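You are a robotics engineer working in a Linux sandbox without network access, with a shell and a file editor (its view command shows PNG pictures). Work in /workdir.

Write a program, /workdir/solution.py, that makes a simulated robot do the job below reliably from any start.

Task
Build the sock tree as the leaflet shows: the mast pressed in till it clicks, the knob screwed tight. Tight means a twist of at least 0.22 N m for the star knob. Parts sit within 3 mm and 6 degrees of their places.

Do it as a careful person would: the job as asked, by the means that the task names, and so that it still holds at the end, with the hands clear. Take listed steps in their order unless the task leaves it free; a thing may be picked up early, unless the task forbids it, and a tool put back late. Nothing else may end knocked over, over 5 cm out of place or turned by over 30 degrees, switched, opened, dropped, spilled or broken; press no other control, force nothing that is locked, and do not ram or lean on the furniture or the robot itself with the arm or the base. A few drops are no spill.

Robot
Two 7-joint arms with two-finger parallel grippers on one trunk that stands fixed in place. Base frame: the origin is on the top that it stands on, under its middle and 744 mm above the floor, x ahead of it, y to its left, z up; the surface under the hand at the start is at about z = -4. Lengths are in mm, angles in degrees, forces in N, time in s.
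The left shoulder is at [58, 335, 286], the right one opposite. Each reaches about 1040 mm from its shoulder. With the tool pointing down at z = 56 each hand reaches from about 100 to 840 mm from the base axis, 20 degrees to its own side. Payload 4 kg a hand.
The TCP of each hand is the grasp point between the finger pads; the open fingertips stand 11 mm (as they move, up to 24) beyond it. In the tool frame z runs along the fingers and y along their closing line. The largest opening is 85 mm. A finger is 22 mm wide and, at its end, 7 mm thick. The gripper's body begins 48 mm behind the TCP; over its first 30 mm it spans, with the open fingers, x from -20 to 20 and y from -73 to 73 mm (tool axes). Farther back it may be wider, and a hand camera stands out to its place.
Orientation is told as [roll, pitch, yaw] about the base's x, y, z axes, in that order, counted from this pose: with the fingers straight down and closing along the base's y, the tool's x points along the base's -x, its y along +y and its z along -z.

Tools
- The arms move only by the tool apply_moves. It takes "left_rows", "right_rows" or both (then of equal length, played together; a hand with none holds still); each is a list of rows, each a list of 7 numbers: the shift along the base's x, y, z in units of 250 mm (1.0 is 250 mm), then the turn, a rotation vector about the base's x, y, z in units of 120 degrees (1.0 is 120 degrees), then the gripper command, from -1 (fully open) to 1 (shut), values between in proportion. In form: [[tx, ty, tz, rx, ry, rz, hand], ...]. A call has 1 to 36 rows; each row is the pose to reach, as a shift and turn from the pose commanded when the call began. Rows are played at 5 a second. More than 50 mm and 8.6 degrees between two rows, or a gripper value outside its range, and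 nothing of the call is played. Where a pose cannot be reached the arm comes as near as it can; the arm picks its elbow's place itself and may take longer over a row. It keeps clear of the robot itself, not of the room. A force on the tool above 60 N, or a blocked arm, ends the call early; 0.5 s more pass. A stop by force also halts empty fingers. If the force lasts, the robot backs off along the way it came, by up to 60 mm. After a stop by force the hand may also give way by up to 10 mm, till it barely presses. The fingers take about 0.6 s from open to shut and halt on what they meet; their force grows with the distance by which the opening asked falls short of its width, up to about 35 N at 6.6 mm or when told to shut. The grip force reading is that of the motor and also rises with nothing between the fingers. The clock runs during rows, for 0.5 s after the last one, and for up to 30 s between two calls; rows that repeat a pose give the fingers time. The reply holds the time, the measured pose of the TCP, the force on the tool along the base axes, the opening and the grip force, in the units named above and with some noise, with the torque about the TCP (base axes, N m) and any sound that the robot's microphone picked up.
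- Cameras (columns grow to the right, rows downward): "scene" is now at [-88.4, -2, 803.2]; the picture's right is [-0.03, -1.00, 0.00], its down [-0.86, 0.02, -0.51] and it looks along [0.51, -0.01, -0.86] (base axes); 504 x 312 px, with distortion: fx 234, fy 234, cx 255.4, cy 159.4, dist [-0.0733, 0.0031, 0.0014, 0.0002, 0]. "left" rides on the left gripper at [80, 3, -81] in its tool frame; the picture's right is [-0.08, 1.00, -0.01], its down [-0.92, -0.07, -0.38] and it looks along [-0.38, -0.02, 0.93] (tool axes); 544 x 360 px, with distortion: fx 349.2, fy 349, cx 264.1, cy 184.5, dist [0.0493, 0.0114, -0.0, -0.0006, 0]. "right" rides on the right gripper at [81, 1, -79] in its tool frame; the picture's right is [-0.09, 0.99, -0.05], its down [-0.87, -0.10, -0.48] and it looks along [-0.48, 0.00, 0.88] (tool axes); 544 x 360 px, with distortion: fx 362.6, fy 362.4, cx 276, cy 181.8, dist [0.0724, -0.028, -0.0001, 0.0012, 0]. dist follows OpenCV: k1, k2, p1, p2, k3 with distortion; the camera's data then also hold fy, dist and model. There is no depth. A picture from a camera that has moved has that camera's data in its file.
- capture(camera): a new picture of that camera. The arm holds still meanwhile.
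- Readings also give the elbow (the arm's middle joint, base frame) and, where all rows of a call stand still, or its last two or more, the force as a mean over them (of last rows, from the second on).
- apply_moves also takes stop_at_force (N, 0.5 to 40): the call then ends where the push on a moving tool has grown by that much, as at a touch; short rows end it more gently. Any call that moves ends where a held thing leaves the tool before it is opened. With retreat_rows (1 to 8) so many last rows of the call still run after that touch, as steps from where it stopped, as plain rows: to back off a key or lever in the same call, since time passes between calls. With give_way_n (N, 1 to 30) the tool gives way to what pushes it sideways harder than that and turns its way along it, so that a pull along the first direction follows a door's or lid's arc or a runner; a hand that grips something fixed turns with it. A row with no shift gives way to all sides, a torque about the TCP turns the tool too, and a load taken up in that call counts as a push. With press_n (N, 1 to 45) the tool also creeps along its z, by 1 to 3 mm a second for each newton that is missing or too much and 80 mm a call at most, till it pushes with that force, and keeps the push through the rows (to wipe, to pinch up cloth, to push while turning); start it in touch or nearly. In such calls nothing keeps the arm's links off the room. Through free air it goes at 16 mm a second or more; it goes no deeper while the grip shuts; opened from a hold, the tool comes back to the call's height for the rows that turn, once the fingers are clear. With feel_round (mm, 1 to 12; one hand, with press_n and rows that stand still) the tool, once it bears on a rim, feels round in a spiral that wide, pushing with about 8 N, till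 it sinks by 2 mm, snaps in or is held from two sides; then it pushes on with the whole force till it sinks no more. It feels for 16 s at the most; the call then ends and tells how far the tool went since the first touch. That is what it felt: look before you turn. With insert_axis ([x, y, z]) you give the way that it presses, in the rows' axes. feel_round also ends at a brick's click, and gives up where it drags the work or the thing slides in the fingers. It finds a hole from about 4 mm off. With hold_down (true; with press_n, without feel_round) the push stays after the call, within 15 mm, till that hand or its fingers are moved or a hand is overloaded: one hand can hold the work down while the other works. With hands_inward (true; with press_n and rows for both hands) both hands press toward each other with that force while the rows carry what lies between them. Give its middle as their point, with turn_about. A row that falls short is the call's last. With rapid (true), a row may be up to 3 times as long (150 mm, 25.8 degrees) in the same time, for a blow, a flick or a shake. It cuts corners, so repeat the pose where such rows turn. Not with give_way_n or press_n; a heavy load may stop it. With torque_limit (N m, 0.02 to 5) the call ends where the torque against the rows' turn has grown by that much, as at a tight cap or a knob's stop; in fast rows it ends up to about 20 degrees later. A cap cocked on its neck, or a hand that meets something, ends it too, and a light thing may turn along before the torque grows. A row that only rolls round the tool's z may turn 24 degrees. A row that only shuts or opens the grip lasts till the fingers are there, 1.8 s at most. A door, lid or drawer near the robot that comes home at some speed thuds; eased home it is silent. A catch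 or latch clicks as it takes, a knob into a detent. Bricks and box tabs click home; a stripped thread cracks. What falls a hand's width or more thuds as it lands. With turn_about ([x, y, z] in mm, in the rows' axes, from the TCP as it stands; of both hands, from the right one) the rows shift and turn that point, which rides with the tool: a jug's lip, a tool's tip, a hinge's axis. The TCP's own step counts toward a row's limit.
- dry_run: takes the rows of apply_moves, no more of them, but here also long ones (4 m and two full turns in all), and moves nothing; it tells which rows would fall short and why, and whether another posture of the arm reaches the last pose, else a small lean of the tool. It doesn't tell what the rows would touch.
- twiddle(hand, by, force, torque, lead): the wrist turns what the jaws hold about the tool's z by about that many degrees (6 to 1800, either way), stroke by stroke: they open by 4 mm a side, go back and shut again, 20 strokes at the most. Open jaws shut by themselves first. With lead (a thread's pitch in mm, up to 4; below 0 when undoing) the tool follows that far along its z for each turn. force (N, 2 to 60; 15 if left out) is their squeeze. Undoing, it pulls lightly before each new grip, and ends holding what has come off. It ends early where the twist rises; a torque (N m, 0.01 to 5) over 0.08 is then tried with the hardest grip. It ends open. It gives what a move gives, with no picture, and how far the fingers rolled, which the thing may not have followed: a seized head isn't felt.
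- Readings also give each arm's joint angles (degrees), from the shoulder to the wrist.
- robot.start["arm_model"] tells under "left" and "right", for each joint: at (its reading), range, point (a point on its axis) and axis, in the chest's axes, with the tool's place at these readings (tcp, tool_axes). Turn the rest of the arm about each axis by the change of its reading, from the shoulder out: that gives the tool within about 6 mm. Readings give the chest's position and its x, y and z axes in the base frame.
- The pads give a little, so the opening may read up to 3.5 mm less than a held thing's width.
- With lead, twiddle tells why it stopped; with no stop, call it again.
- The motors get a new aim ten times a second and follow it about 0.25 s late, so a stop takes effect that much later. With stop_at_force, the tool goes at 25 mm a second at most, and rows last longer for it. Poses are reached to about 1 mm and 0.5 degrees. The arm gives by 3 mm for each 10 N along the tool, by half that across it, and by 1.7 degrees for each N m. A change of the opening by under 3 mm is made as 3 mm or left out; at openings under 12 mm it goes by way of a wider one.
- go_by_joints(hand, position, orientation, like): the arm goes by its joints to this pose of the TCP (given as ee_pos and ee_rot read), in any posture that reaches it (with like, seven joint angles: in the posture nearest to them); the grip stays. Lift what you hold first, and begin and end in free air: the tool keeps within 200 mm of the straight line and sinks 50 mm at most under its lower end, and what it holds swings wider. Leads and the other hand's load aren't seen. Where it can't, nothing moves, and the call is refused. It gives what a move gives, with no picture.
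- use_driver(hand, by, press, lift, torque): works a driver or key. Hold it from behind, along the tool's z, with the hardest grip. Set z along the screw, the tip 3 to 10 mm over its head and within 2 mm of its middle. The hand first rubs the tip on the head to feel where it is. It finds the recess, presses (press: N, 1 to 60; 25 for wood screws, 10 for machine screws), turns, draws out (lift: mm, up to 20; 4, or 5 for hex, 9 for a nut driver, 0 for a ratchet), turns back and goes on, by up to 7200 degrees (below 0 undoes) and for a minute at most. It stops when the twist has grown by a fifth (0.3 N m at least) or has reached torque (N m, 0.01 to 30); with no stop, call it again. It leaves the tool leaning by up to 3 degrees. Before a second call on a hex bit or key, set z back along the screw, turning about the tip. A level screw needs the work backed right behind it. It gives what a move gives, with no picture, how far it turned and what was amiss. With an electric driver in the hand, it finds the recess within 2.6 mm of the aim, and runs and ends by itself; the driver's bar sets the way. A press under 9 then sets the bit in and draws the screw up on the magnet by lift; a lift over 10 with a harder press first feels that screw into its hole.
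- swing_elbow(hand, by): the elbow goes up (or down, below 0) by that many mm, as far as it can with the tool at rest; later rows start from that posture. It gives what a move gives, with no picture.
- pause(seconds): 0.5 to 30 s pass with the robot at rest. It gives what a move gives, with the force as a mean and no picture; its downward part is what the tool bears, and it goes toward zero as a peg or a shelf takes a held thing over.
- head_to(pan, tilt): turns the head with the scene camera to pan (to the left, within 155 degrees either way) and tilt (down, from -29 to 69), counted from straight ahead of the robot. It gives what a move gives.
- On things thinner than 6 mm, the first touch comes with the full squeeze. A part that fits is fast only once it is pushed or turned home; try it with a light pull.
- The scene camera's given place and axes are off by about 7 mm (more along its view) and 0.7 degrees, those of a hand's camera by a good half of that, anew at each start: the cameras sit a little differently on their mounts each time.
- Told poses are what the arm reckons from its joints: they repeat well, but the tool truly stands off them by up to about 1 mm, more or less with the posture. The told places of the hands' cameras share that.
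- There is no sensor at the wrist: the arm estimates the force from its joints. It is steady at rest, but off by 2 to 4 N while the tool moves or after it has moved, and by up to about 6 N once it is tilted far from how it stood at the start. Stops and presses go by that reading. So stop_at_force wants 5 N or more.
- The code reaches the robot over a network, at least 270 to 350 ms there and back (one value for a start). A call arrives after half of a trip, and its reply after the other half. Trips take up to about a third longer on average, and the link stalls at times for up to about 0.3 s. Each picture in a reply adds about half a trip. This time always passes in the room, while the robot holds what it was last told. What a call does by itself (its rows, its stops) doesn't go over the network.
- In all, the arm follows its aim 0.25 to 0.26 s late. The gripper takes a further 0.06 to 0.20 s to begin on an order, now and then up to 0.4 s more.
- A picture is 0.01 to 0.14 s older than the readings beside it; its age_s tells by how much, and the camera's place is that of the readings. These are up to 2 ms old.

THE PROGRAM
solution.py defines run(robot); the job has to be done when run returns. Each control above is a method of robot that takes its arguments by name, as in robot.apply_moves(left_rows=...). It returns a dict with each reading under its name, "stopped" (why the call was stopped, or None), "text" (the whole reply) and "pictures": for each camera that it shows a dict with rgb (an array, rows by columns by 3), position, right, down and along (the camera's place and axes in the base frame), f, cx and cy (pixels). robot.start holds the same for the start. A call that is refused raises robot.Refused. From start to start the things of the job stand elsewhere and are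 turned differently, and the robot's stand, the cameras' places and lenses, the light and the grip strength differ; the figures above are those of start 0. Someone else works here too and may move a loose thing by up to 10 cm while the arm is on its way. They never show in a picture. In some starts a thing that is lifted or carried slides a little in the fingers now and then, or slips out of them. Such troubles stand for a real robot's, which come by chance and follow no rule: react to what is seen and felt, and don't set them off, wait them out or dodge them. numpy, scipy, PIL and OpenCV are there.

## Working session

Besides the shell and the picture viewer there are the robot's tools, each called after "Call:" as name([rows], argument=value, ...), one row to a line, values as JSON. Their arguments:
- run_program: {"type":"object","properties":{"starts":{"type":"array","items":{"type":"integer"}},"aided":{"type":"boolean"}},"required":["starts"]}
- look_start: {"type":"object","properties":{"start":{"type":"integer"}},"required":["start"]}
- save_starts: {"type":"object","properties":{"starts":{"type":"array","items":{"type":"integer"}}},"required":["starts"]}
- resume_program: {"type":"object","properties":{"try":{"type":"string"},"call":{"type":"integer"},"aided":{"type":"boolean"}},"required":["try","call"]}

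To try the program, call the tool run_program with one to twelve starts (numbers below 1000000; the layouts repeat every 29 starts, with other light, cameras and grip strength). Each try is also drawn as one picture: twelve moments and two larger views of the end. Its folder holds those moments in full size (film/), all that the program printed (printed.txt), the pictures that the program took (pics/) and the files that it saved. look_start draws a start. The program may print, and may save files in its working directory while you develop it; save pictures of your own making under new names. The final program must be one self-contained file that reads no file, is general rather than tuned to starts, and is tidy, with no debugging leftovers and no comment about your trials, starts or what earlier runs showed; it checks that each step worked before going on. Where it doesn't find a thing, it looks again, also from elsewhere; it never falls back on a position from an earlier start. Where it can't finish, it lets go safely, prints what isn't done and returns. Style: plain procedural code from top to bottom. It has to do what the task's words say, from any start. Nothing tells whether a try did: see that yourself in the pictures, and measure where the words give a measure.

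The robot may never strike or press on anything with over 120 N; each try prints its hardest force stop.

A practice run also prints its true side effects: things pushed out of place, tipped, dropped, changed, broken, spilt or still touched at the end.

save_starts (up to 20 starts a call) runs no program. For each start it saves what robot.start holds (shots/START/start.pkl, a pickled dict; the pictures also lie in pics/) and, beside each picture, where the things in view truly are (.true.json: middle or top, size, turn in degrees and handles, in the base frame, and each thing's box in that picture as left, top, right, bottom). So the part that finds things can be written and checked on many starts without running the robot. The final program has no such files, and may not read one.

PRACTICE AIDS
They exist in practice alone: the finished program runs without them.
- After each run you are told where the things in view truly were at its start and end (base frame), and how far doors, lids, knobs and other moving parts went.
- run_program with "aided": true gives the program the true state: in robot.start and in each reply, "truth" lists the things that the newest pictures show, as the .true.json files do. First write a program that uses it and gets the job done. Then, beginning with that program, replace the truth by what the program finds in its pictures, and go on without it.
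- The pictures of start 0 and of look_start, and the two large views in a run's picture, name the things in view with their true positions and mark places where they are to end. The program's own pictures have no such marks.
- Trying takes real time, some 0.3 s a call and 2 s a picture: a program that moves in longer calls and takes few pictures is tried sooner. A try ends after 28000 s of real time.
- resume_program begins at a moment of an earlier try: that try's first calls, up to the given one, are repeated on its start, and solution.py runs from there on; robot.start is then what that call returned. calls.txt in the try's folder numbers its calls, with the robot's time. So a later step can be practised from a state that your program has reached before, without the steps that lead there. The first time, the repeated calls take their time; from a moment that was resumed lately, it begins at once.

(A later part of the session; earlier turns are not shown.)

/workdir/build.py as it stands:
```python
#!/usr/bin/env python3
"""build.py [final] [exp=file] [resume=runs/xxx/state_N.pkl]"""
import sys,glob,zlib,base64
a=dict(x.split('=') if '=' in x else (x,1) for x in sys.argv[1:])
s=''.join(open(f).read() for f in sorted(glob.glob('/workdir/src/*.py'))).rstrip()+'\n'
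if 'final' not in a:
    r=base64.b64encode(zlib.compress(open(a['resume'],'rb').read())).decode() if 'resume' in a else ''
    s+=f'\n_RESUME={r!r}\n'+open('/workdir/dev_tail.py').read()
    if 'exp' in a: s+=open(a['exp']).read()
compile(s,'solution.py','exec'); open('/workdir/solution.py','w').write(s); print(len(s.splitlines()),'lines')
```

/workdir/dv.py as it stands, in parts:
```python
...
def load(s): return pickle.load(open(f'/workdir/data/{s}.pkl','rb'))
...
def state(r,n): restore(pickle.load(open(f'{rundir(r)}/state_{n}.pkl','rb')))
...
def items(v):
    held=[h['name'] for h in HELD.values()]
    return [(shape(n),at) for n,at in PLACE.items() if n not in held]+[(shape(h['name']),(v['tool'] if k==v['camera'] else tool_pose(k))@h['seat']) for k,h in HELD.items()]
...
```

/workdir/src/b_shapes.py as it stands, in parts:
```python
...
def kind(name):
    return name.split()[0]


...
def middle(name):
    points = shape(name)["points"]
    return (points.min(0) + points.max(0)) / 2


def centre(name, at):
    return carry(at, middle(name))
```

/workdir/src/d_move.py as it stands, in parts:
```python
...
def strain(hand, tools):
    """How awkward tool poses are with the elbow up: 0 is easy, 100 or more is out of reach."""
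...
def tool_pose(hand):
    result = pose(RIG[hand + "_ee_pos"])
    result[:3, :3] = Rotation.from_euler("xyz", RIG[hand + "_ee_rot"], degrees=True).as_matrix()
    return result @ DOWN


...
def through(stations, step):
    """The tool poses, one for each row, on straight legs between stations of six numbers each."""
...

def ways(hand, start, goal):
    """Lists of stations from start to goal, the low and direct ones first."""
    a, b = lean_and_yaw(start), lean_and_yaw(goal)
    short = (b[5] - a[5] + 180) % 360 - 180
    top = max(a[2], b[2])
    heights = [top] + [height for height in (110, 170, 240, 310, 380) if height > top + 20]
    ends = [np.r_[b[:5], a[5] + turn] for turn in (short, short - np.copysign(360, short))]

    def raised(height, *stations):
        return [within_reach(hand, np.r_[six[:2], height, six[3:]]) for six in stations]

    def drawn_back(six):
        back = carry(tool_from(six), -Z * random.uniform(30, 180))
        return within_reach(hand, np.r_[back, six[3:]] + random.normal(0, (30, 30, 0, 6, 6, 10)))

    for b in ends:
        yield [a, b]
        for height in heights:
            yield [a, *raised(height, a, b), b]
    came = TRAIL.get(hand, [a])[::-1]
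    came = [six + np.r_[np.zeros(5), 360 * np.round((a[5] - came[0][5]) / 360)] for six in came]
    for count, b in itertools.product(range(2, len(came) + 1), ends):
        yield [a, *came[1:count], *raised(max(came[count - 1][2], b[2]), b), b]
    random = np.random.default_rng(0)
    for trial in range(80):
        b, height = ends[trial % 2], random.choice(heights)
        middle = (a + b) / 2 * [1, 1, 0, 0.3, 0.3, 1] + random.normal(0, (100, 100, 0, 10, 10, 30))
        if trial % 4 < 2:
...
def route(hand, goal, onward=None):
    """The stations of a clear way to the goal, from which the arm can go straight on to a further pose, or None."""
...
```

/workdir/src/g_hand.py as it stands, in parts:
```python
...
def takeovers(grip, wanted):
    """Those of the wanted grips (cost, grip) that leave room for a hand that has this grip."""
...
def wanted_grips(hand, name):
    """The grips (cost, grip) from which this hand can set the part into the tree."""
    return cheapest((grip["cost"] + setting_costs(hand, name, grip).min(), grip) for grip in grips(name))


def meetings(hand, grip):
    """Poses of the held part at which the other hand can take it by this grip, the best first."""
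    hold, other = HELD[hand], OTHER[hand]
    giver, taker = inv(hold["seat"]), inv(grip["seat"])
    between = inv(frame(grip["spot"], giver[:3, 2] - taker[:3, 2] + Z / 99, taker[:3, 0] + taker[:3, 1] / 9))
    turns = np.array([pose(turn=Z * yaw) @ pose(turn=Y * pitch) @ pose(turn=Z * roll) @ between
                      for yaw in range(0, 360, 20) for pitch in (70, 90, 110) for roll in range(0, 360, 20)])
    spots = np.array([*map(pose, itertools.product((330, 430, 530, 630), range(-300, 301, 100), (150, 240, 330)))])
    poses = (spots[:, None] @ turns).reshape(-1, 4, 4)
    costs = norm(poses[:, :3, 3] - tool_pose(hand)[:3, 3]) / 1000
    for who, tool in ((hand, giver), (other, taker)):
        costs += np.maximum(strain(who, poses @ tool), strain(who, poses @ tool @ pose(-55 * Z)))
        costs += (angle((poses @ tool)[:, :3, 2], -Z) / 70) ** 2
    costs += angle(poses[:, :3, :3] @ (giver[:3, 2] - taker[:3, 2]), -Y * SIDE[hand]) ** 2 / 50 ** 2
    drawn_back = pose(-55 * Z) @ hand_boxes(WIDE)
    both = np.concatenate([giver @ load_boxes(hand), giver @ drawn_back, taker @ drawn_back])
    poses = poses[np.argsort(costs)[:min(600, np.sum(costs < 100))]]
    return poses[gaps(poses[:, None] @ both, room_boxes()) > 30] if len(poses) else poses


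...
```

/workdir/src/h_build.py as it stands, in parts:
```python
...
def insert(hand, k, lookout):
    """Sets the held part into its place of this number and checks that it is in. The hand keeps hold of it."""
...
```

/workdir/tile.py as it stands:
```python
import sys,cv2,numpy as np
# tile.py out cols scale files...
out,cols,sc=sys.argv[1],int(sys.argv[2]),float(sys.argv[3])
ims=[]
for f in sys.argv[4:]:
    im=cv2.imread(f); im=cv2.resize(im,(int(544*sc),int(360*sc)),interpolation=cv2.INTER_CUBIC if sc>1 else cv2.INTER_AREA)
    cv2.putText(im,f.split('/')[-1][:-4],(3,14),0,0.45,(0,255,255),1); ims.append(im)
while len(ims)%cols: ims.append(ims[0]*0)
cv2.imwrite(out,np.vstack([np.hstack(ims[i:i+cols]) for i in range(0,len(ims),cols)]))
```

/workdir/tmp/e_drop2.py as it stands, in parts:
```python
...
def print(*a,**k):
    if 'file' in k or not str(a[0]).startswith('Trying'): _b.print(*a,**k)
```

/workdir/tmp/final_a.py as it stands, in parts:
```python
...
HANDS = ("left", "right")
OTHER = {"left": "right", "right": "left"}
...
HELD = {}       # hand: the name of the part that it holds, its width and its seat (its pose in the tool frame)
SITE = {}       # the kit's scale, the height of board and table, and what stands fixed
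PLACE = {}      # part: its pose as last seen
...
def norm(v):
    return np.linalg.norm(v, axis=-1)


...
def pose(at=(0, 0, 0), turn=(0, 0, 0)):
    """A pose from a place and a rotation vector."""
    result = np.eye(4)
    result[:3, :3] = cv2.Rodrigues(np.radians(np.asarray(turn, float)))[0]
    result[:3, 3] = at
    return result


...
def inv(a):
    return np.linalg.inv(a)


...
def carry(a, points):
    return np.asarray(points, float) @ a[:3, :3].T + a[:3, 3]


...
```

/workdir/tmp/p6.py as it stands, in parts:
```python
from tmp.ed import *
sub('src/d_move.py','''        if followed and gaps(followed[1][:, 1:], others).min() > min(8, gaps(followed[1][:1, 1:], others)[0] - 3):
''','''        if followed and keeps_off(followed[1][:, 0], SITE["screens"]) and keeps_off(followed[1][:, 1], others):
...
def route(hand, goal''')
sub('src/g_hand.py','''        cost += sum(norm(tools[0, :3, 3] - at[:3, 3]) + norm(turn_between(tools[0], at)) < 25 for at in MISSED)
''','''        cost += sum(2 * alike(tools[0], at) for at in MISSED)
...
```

```bash
cd /workdir && sed -n 40,90p dv.py; cat > tmp/t22.py <<'E'
import sys; sys.path.insert(0,'.')
from dv import *
tot={}
for d in sorted(sum((glob.glob(f'runs/{a}_*') for a in sys.argv[1:]),[])):
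    last={}; out=[]
    for f in sorted(glob.glob(d+'/v*.pkl')):
        st=pickle.load(open(f,'rb'))['state']
        for h,hold in st['HELD'].items():
            T=st['TRAIL'].get(h); key=str(T)
            if last.get(h) in (None,) : last[h]=key; continue
            if key==last[h]: continue
            last[h]=key; SITE.update(st['SITE'])
            P=np.array([centre(hold['name'],t@hold['seat']) for t in through(T,32)])
            u,v,z=carry(inv(SITE['board']),P).T
            dd=175-v; s=5+z/9
            p=np.where(dd>0,0.5*np.exp(-np.abs(dd)/s),1-0.5*np.exp(-np.abs(dd)/s))
            tot.setdefault(kind(hold['name']),[]).extend(p); out.append(f"{hold['name'][0]}{len(p)}:{100*p.mean():.0f}")
        for h in HANDS:
            if h not in st['HELD']: last.pop(h,None)
    print(d[5:],*out)
for k,p in tot.items(): print(k,len(p),round(100*np.mean(p),1))
print('all',100*np.mean(np.concatenate(list(tot.values()))))
E
./py tmp/t22.py 032
```

```text
        px=[]
        for v in V:
            if v['camera']==h:
                P=carry(F,np.c_[ring(100,60),np.zeros(60)]); px.append(sample(v['rgb'].astype(np.float32),project(v,P[in_sight(v,P)])))
        SITE['gain'][h]=1/np.median(np.concatenate(px),0)
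    V=[develop(v) for v in V]
    F2,q=calibrate(V,F); V=[develop(v) for v in V]
    return F,F2,q,V
np.set_printoptions(suppress=True,precision=1,linewidth=200)
def site(s):
    D=setup(s); F,F2,q,V=calib(D); b=tru(D,'board')[0]; SITE['level']=F2[2,3]; PLACE['foot']=F2
    SITE['board']=pose([*b['centre'][:2],0],Z*b['yaw']); balance_colours(V); fit_board(V[-8:])
    l=tru(D,'leaflet')[0]; L=pose([*l['centre'][:2],F2[2,3]-9],Z*l['yaw'])
    if L[:3,1]@(np.array(b['centre'])-l['centre'])>0: L=L@pose(turn=Z*180)
    L=L@pose((0,-96,0)); SITE['fixed']['leaflet']=np.array([L@pose(turn=X*62)@box((-214,214),(-2,302),(-8,2)),L@box((-180,180),(125,200),(0,230))])
    return D,V
def quick(s):
    st,V,n,C,S,M,P=pickle.load(open(f'/workdir/data/site{s}.pkl','rb'))
    RIG.update(st); SITE.clear(); SITE.update(S); SITE['screens']=SITE['fixed']['leaflet'][:1]; MOUNT.update(M); PLACE.clear(); PLACE.update(P)
    return dict(start=st),V[:n],V[n:],C
def restore(st):
    for k,v in st.items():
        if k=='_N': continue
        g=globals()[k]; g.clear(); (g.extend if k in('BUILT','HEARD') else g.update)(v)
    GRIPS.clear()
def rundir(r):
    return glob.glob(f'/workdir/runs/*{r}')[-1] if not r.startswith('runs') else '/workdir/'+r
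def state(r,n): restore(pickle.load(open(f'{rundir(r)}/state_{n}.pkl','rb')))
def vload(r,n,keep=False):
    d=pickle.load(open(f'{rundir(r)}/v{n:03d}.pkl','rb'))
    if not keep: restore(d['state'])
    v=d['view']; v['rgb']=cv2.imdecode(v['rgb'],1); v['truth']=d['truth']; return develop(v)
def items(v):
    held=[h['name'] for h in HELD.values()]
    return [(shape(n),at) for n,at in PLACE.items() if n not in held]+[(shape(h['name']),(v['tool'] if k==v['camera'] else tool_pose(k))@h['seat']) for k,h in HELD.items()]
def why(hand,goal,onward=None,most=14):
    start, load, others = tool_pose(hand), load_boxes(hand), obstacles(hand)
    first, last = gaps(np.array([start @ load, goal @ load]), others)
    print('from',lean_and_yaw(start),'to',lean_and_yaw(goal),'gaps',first,last,'strain',strain(hand,goal),joints_of(hand))
    tail = [] if onward is None else line(goal, onward, 30)
    for k,st in enumerate(ways(hand,start,goal)):
        if k>=most: break
        path=through(st,32); fine=np.array(through(st,15))
        needed = np.minimum(first + 0.15 * norm(fine[:, :3, 3] - start[:3, 3]), last + 0.15 * norm(fine[:, :3, 3] - goal[:3, 3]))
        g=gaps(fine[:, None] @ load, others, 20.0)-np.minimum(needed - 1.5, 18)
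        j=joints_of(hand); msg='ok'; lg=99
        for i,p in enumerate(path+tail):
            f=follow(hand,[p],j)
            if not f: msg=f'stuck {i}/{len(path)}'; break
            j=f[0]; lg=min(lg,gaps(f[1][:,1:],others).min())
        print(k,f'z{st[1][2]:.0f} yaw{st[-1][5]-st[0][5]:.0f} gap {g.min():.0f}@{g.argmin()}/{len(g)} link {lg:.0f}',msg,j.round())
032_start101 m24:0 a11:9 a32:3 a40:0 a26:0
032_start104 m15:0 a18:0 a11:9 a12:0 a6:0
032_start112 m25:0 a29:2 a19:0 a39:0 a25:0
032_start113 m9:0 a17:1 a13:1 a12:0 a7:1
032_start114 m10:0 a42:0 a30:8 a15:0 a30:0
032_start115 m10:0 a21:0 a14:16 a9:9 a10:0
032_start116 m9:0 a9:0 a31:0 a12:0 a16:0 a19:0
032_start117 m15:0 a13:32 a36:0 a22:0 a23:8
032_start118 m26:0 a9:0 a22:2 a11:0 a36:0
032_start119 m10:0 a18:0 a9:0 a35:0 a8:1
032_start120 m9:0 a56:3 a5:7 a37:0 a30:0
032_start121 m31:0 a12:1 a32:0 a10:5 a18:0 a2:0 a35:0
mast 193 0.0
arm 1054 1.8
all 1.5572071247537091
```

```bash
cd /workdir && cat > tmp/t22.py <<'E'
import sys; sys.path.insert(0,'.')
from dv import *
tot={}
for d in sorted(sum((glob.glob(f'runs/{a}_*') for a in sys.argv[1:]),[])):
    last={}; out=[]
    for f in sorted(glob.glob(d+'/v*.pkl')):
        st=pickle.load(open(f,'rb'))['state']
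        for h in HANDS:
            T=st['TRAIL'].get(h); key=str(T)
            if key==last.get(h): continue
            last[h]=key; SITE.update(st['SITE'])
            if h not in st['HELD']: continue
            hold=st['HELD'][h]
            P=np.array([centre(hold['name'],t@hold['seat']) for t in through(T,32)])
            u,v,z=carry(inv(SITE['board']),P).T
            dd=175-v; s=5+z/9
            p=np.where(dd>0,0.5*np.exp(-np.abs(dd)/s),1-0.5*np.exp(-np.abs(dd)/s))
            tot.setdefault(kind(hold['name']),[]).extend(p); out.append(f"{hold['name'][0]}{len(p)}:{100*p.mean():.0f}")
    print(d[5:],*out)
for k,p in tot.items(): print(k,len(p),round(100*np.mean(p),1))
print('all',100*np.mean(np.concatenate(list(tot.values()))))
E
./py tmp/t22.py 032
```

```text
032_start101 m24:0 h21:0 a11:9 a32:3 a40:0 a17:1 a26:0 a26:1 d20:0 k31:1
032_start104 m15:0 h20:0 a18:0 a11:9 a43:1 a12:0 a6:0 a11:0 d20:0 k16:0
032_start112 m25:0 h19:0 a29:2 a9:0 a19:0 a39:0 a22:1 a25:0 a16:0 d34:0 k30:1
032_start113 m9:0 m11:0 h12:0 a17:1 a13:1 a9:0 a12:0 a7:1 a33:2 d17:0 k27:0
032_start114 m10:0 h17:0 a42:0 a14:0 a30:8 a19:2 a15:0 a30:0 a23:1 d18:0 k19:2
032_start115 m10:0 h17:0 a21:0 a13:1 a14:16 a14:10 a9:9 a24:1 a10:0 a15:0 d15:0 k18:1
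032_start116 m9:0 h18:0 a9:0 a24:1 a31:0 a12:0 a16:0 a19:0 d21:0 k19:1
032_start117 m15:0 h12:0 a13:32 a10:26 a36:0 a10:0 a22:0 a23:8 a13:1 d16:0 k28:0
032_start118 m26:0 m8:0 h18:0 a9:0 a22:2 a17:1 a11:0 a36:0 a19:0 d14:1 k15:1
032_start119 m10:0 h18:0 a18:0 a9:0 a12:0 a35:0 a29:2 a8:1 a15:1 d16:0 k19:2
032_start120 m9:0 h18:1 a56:3 a14:1 a5:7 a23:3 a37:0 a43:3 a30:0 a21:0 d18:0 k21:0
032_start121 m31:0 h10:0 a12:1 a16:2 a32:0 a10:5 a21:2 a18:0 a2:0 a35:0 d18:0 k19:1
mast 212 0.0
hub 200 0.2
arm 1649 1.8
disc 227 0.1
knob 262 0.9
all 1.3030529924383578
```

```bash
cd /workdir && ./py tile.py tmp/a.png 4 0.62 runs/033_start20{0,1,2,3,4,5,6,7,8,9}/pics/00[3-9]_scene.png runs/033_start21{0,1}/pics/00[3-9]_scene.png; ls tmp/a.png
```

```text
tmp/a.png
```

View /workdir/tmp/a.png

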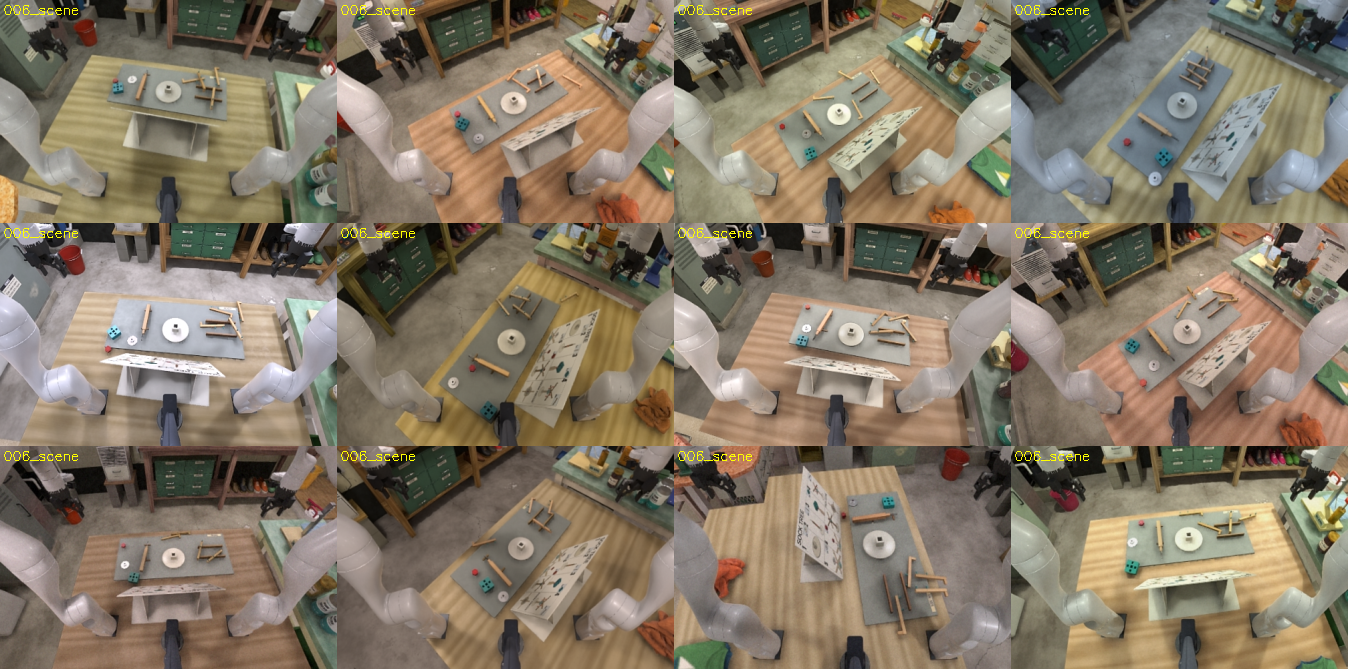

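```bash
cd /workdir && cmp solution.py runs/033_start200/solution.py && echo same && mkdir -p keep && cp -r src keep/src_033 && cp solution.py keep/solution_033.py && cat tmp/ed.py
```

```text
same
def sub(f,a,b):
    f='/workdir/'+f; s=open(f).read(); assert s.count(a)>=1,(f,a); open(f,'w').write(s.replace(a,b))
def fn(f,name,new):
    import re
    f='/workdir/'+f; s=open(f).read(); a=s.index('def '+name+'('); m=re.search(r'\n\n\n',s[a:]); b=a+m.start()+3 if m else len(s)
    open(f,'w').write(s[:a]+(new.strip('\n')+'\n\n\n' if new else '')+s[b:])
```

```bash
cd /workdir && cat > tmp/p1.py <<'E'
import sys; sys.path.insert(0,'.')
from tmp.ed import *
sub('src/d_move.py','''def ways(hand, start, goal):
    """Lists of stations from start to goal, the low and direct ones first."""
''','''def edgeward(points):
    """How much nearer than the foot these points are to the table's edge, along which the board lies."""
    return np.maximum((points - PLACE["foot"][:3, 3]) @ SITE["board"][:3, 1], 0)


def ways(hand, start, goal):
    """Lists of stations from start to goal, the low and direct ones first.

    A load is taken away from the table's edge before it is raised.
    """
''')
sub('src/d_move.py','''    for b in ends:
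        yield [a, b]
        for height in heights:
            yield [a, *raised(height, a, b), b]
''','''    leads = [[a]]
    if hand in HELD and b[2] > a[2] + 30:
        inward = -SITE["board"][:3, 1] * edgeward(centre(HELD[hand]["name"], start @ HELD[hand]["seat"]))
        leads[:0] = [[a, *raised(max(a[2], 100), a + np.r_[share * inward, 0, 0, 0])]
                     for share in (1, 0.6) if share * norm(inward) > 30]
    for b, lead in itertools.product(ends, leads):
        yield [*lead, b]
        for height in heights:
            yield [*lead, *raised(height, lead[-1], b), b]
''')
sub('src/g_hand.py','''    costs = norm(poses[:, :3, 3] - tool_pose(hand)[:3, 3]) / 1000
''','''    middles = (poses @ pose(middle(hold["name"])))[:, :3, 3]
    costs = norm(middles - tool_pose(hand)[:3, 3]) / 1000 + (edgeward(middles) / 100) ** 2
''')
E
./py tmp/p1.py && cat > tmp/t23.py <<'E'
import sys; sys.path.insert(0,'.')
from dv import *
import re
for d in sorted(glob.glob('runs/032_*')):
    out=[]
    for n in re.findall(r'CHECKPOINT hand_over (\d+)',open(d+'/log.txt').read()):
        state(d,n); (h,hold),=HELD.items()
        ch=takeovers(hold,wanted_grips(OTHER[h],hold['name']))
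        if not ch: continue
        g=ch[0][1]; M=meetings(h,g)
        if not len(M): continue
        at=M[0]; c=carry(inv(SITE['board']),centre(hold['name'],at))
        r=route(h,at@inv(hold['seat']),at@inv(hold['seat'])@pose(-55*Z))
        out.append(f"{hold['name'][0]}{c.round().astype(int)} s{strain(h,at@inv(hold['seat'])):.1f}/{strain(OTHER[h],at@inv(g['seat'])):.1f} r{r and len(r)}")
    sd=carry(inv(SITE['board']),[PLACE['foot'][:3,3],SITE['screens'][0][:3,3]])[:,1].round()
    print(d[14:],sd,*out)
E
./py tmp/t23.py
```

```text
101 [ -28. -268.] a[235 -34 136] s0.0/0.0 r2 a[ 324 -117  219] s0.0/0.4 r4
104 [ -30. -285.] a[169  -6 238] s0.0/0.0 r2 a[308 -66 238] s0.0/0.0 r3
112 [ -29. -281.] a[ 81 -51 147] s0.0/0.0 r4 a[205 -40 140] s0.0/0.0 r3 a[ 293 -123  223] s0.0/0.4 r2
113 [ -28. -260.] m[-185  -65  166] s0.0/0.2 r4 a[301 -35 230] s0.1/0.0 r3 a[308 -32 223] s0.0/0.0 r3
114 [ -30. -294.] a[196 -57 134] s0.0/0.0 r5 a[-201  -64  148] s0.0/0.1 r4 a[ 275 -106  218] s0.0/0.0 r2
115 [ -28. -268.] a[230  -9 138] s0.0/0.0 r2 a[210 -27 151] s0.0/0.0 r2 a[241 -15 158] s0.0/0.0 r3 a[177 -92 226] s0.0/0.0 r3
116 [ -29. -281.] a[154 -36 146] s0.0/0.0 r3
117 [ -29. -257.] a[268 -65 140] s0.2/0.0 r3 a[262 -22 155] s0.1/0.0 r5 a[269 -22 148] s0.0/0.0 r5
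118 [ -28. -254.] m[-54 -54 163] s0.1/0.0 r4 a[ 297 -142  329] s0.0/0.0 r3 a[ 335 -146  233] s0.0/0.0 r2
119 [ -27. -265.] a[ 240 -109  150] s0.0/0.0 r3 a[220 -11 240] s0.0/0.0 r4 a[213 -12 248] s0.1/0.0 r3
120 [ -31. -268.] a[219 -17 129] s0.0/0.0 r4 a[139 -19 241] s0.0/0.0 r3 a[ 140 -103  234] s0.0/0.0 r4 a[ 247 -164  309] s0.0/0.1 r3
121 [ -30. -270.] a[172 -25 228] s0.0/0.0 r4 a[178 -91 251] s0.0/0.0 r5
```

```bash
cd /workdir && cat > tmp/p2.py <<'E'
import sys; sys.path.insert(0,'.')
from tmp.ed import *
sub('src/d_move.py','''    return np.maximum((points - PLACE["foot"][:3, 3]) @ SITE["board"][:3, 1], 0)
''','''    return (points - PLACE["foot"][:3, 3]) @ SITE["board"][:3, 1]
''')
sub('src/d_move.py','''        inward = -SITE["board"][:3, 1] * edgeward(centre(HELD[hand]["name"], start @ HELD[hand]["seat"]))
        leads[:0] = [[a, *raised(max(a[2], 100), a + np.r_[share * inward, 0, 0, 0])]
                     for share in (1, 0.6) if share * norm(inward) > 30]
''','''        out = edgeward(centre(HELD[hand]["name"], start @ HELD[hand]["seat"]))
        leads[:0] = [[a, *raised(max(a[2], 100), a - np.r_[by * SITE["board"][:3, 1], 0, 0, 0])]
                     for by in (out, 0.6 * out) if by > 30]
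''')
sub('src/g_hand.py','''    """Poses of the held part at which the other hand can take it by this grip, the best first."""
''','''    """Poses of the held part, well over the board, at which the other hand can take it by this grip, best first."""
''')
E
./py tmp/p2.py && ./py tmp/t23.py && ./build.py && awk 'length>120' src/*.py
```

```text
101 [ -28. -268.] a[235 -34 136] s0.0/0.0 r2 a[248 -35 206] s0.0/0.4 r2
104 [ -30. -285.] a[169  -6 238] s0.0/0.0 r2 a[308 -66 238] s0.0/0.0 r3
112 [ -29. -281.] a[ 81 -51 147] s0.0/0.0 r4 a[205 -40 140] s0.0/0.0 r3 a[217 -40 210] s0.0/0.4 r2
113 [ -28. -260.] m[116 -14 166] s0.0/0.0 r2 a[301 -35 230] s0.1/0.0 r3 a[308 -32 223] s0.0/0.0 r3
114 [ -30. -294.] a[112  -2 134] s0.0/0.0 r5 a[ 77  -9 334] s0.0/0.0 r2 a[201 -62 322] s0.3/0.0 r2
115 [ -28. -268.] a[230  -9 138] s0.0/0.0 r2 a[210 -27 151] s0.0/0.0 r2 a[241 -15 158] s0.0/0.0 r3 a[237 -12 136] s0.0/0.1 r3
116 [ -29. -281.] a[154 -36 146] s0.0/0.0 r3
117 [ -29. -257.] a[268 -65 140] s0.2/0.0 r3 a[262 -22 155] s0.1/0.0 r5 a[269 -22 148] s0.0/0.0 r5
118 [ -28. -254.] m[-54 -54 163] s0.1/0.0 r4 a[100 -27 230] s0.0/0.0 r3 a[281 -62 233] s0.1/0.0 r2
119 [ -27. -265.] a[220 -11 240] s0.0/0.0 r3 a[220 -11 240] s0.0/0.0 r4 a[213 -12 248] s0.1/0.0 r3
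120 [ -31. -268.] a[219 -17 129] s0.0/0.0 r4 a[139 -19 241] s0.0/0.0 r3 a[203 -25 234] s0.1/0.0 r4 a[227 -21 126] s0.0/0.1 r3
121 [ -30. -270.] a[172 -25 228] s0.0/0.0 r4 a[184   9 161] s0.0/0.0 r3
2103 lines
```

```bash
cd /workdir && ./py -c "
import sys; sys.path.insert(0,'.')
from tmp.ed import *
sub('src/g_hand.py','/ 1000 + (edgeward(middles) / 100) ** 2','/ 1000 + (edgeward(middles) / 100) ** 2 + middles[:, 2] / 400')
" && ./py tmp/t23.py && ./build.py && awk 'length>120' src/*.py
```

```text
101 [ -28. -268.] a[235 -34 136] s0.0/0.0 r2 a[248 -35 206] s0.0/0.4 r2
104 [ -30. -285.] a[169  -6 238] s0.0/0.0 r2 a[308 -66 238] s0.0/0.0 r3
112 [ -29. -281.] a[ 81 -51 147] s0.0/0.0 r4 a[205 -40 140] s0.0/0.0 r3 a[217 -40 210] s0.0/0.4 r2
113 [ -28. -260.] m[116 -14 166] s0.0/0.0 r2 a[200 -53 139] s0.0/0.0 r3 a[308 -32 223] s0.0/0.0 r3
114 [ -30. -294.] a[112  -2 134] s0.0/0.0 r5 a[-201  -64  148] s0.0/0.1 r4 a[ 275 -106  218] s0.0/0.0 r2
115 [ -28. -268.] a[230  -9 138] s0.0/0.0 r2 a[210 -27 151] s0.0/0.0 r2 a[241 -15 158] s0.0/0.0 r3 a[237 -12 136] s0.0/0.1 r3
116 [ -29. -281.] a[154 -36 146] s0.0/0.0 r3
117 [ -29. -257.] a[268 -65 140] s0.2/0.0 r3 a[262 -22 155] s0.1/0.0 r5 a[269 -22 148] s0.0/0.0 r5
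118 [ -28. -254.] m[-54 -54 163] s0.1/0.0 r4 a[239 -57 140] s0.0/0.0 r3 a[281 -62 143] s0.0/0.2 r2
119 [ -27. -265.] a[-278   -6  137] s0.0/0.0 r5 a[220 -11 240] s0.0/0.0 r4 a[213 -12 248] s0.1/0.0 r3
120 [ -31. -268.] a[219 -17 129] s0.0/0.0 r4 a[139 -19 241] s0.0/0.0 r3 a[203 -25 234] s0.1/0.0 r4 a[227 -21 126] s0.0/0.1 r3
121 [ -30. -270.] a[185 -21 138] s0.2/0.0 r4 a[184   9 161] s0.0/0.0 r3
2103 lines
```

```bash
cd /workdir && ./py -c "
import sys; sys.path.insert(0,'.')
from tmp.ed import *
sub('src/g_hand.py','/ 1000 + (edgeward(middles)','/ 500 + (edgeward(middles)')
" && ./py tmp/t23.py && ./build.py && awk 'length>120' src/*.py; diff -r keep/src_033 src
```

```text
101 [ -28. -268.] a[235 -34 136] s0.0/0.0 r2 a[248 -35 206] s0.0/0.4 r2
104 [ -30. -285.] a[169  -6 238] s0.0/0.0 r2 a[308 -66 238] s0.0/0.0 r3
112 [ -29. -281.] a[ 81 -51 147] s0.0/0.0 r4 a[205 -40 140] s0.0/0.0 r3 a[217 -40 210] s0.0/0.4 r2
113 [ -28. -260.] m[-185  -65  166] s0.0/0.2 r4 a[200 -53 139] s0.0/0.0 r3 a[308 -32 223] s0.0/0.0 r3
114 [ -30. -294.] a[112  -2 134] s0.0/0.0 r5 a[-201  -64  148] s0.0/0.1 r4 a[ 275 -106  218] s0.0/0.0 r2
115 [ -28. -268.] a[230  -9 138] s0.0/0.0 r2 a[210 -27 151] s0.0/0.0 r2 a[241 -15 158] s0.0/0.0 r3 a[237 -12 136] s0.0/0.1 r3
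116 [ -29. -281.] a[154 -36 146] s0.0/0.0 r3
117 [ -29. -257.] a[268 -65 140] s0.2/0.0 r3 a[262 -22 142] s0.1/0.1 r5 a[269 -22 148] s0.0/0.0 r5
118 [ -28. -254.] m[-54 -54 163] s0.1/0.0 r4 a[239 -57 140] s0.0/0.0 r3 a[281 -62 143] s0.0/0.2 r2
119 [ -27. -265.] a[232  -6 147] s0.0/0.0 r3 a[220 -11 240] s0.0/0.0 r4 a[213 -12 248] s0.1/0.0 r3
120 [ -31. -268.] a[219 -17 129] s0.0/0.0 r4 a[268 -17 151] s0.2/0.0 r3 a[352 -22 159] s0.0/0.6 r2 a[227 -21 126] s0.0/0.1 r3
121 [ -30. -270.] a[-206    0  132] s0.1/0.1 r2 a[184   9 161] s0.0/0.0 r3
2103 lines
diff -r keep/src_033/d_move.py src/d_move.py
216a217,221
> def edgeward(points):
>     """How much nearer than the foot these points are to the table's edge, along which the board lies."""
>     return (points - PLACE["foot"][:3, 3]) @ SITE["board"][:3, 1]
> 
> 
218c223,226
<     """Lists of stations from start to goal, the low and direct ones first."""
---
>     """Lists of stations from start to goal, the low and direct ones first.
> 
>     A load is taken away from the table's edge before it is raised.
>     """
232,233c240,246
<     for b in ends:
<         yield [a, b]
---
>     leads = [[a]]
>     if hand in HELD and b[2] > a[2] + 30:
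>         out = edgeward(centre(HELD[hand]["name"], start @ HELD[hand]["seat"]))
>         leads[:0] = [[a, *raised(max(a[2], 100), a - np.r_[by * SITE["board"][:3, 1], 0, 0, 0])]
>                      for by in (out, 0.6 * out) if by > 30]
>     for b, lead in itertools.product(ends, leads):
>         yield [*lead, b]
235c248
<             yield [a, *raised(height, a, b), b]
---
>             yield [*lead, *raised(height, lead[-1], b), b]
diff -r keep/src_033/g_hand.py src/g_hand.py
261c261
<     """Poses of the held part at which the other hand can take it by this grip, the best first."""
---
>     """Poses of the held part, well over the board, at which the other hand can take it by this grip, best first."""
269c269,270
<     costs = norm(poses[:, :3, 3] - tool_pose(hand)[:3, 3]) / 1000
---
>     middles = (poses @ pose(middle(hold["name"])))[:, :3, 3]
>     costs = norm(middles - tool_pose(hand)[:3, 3]) / 500 + (edgeward(middles) / 100) ** 2 + middles[:, 2] / 400
```

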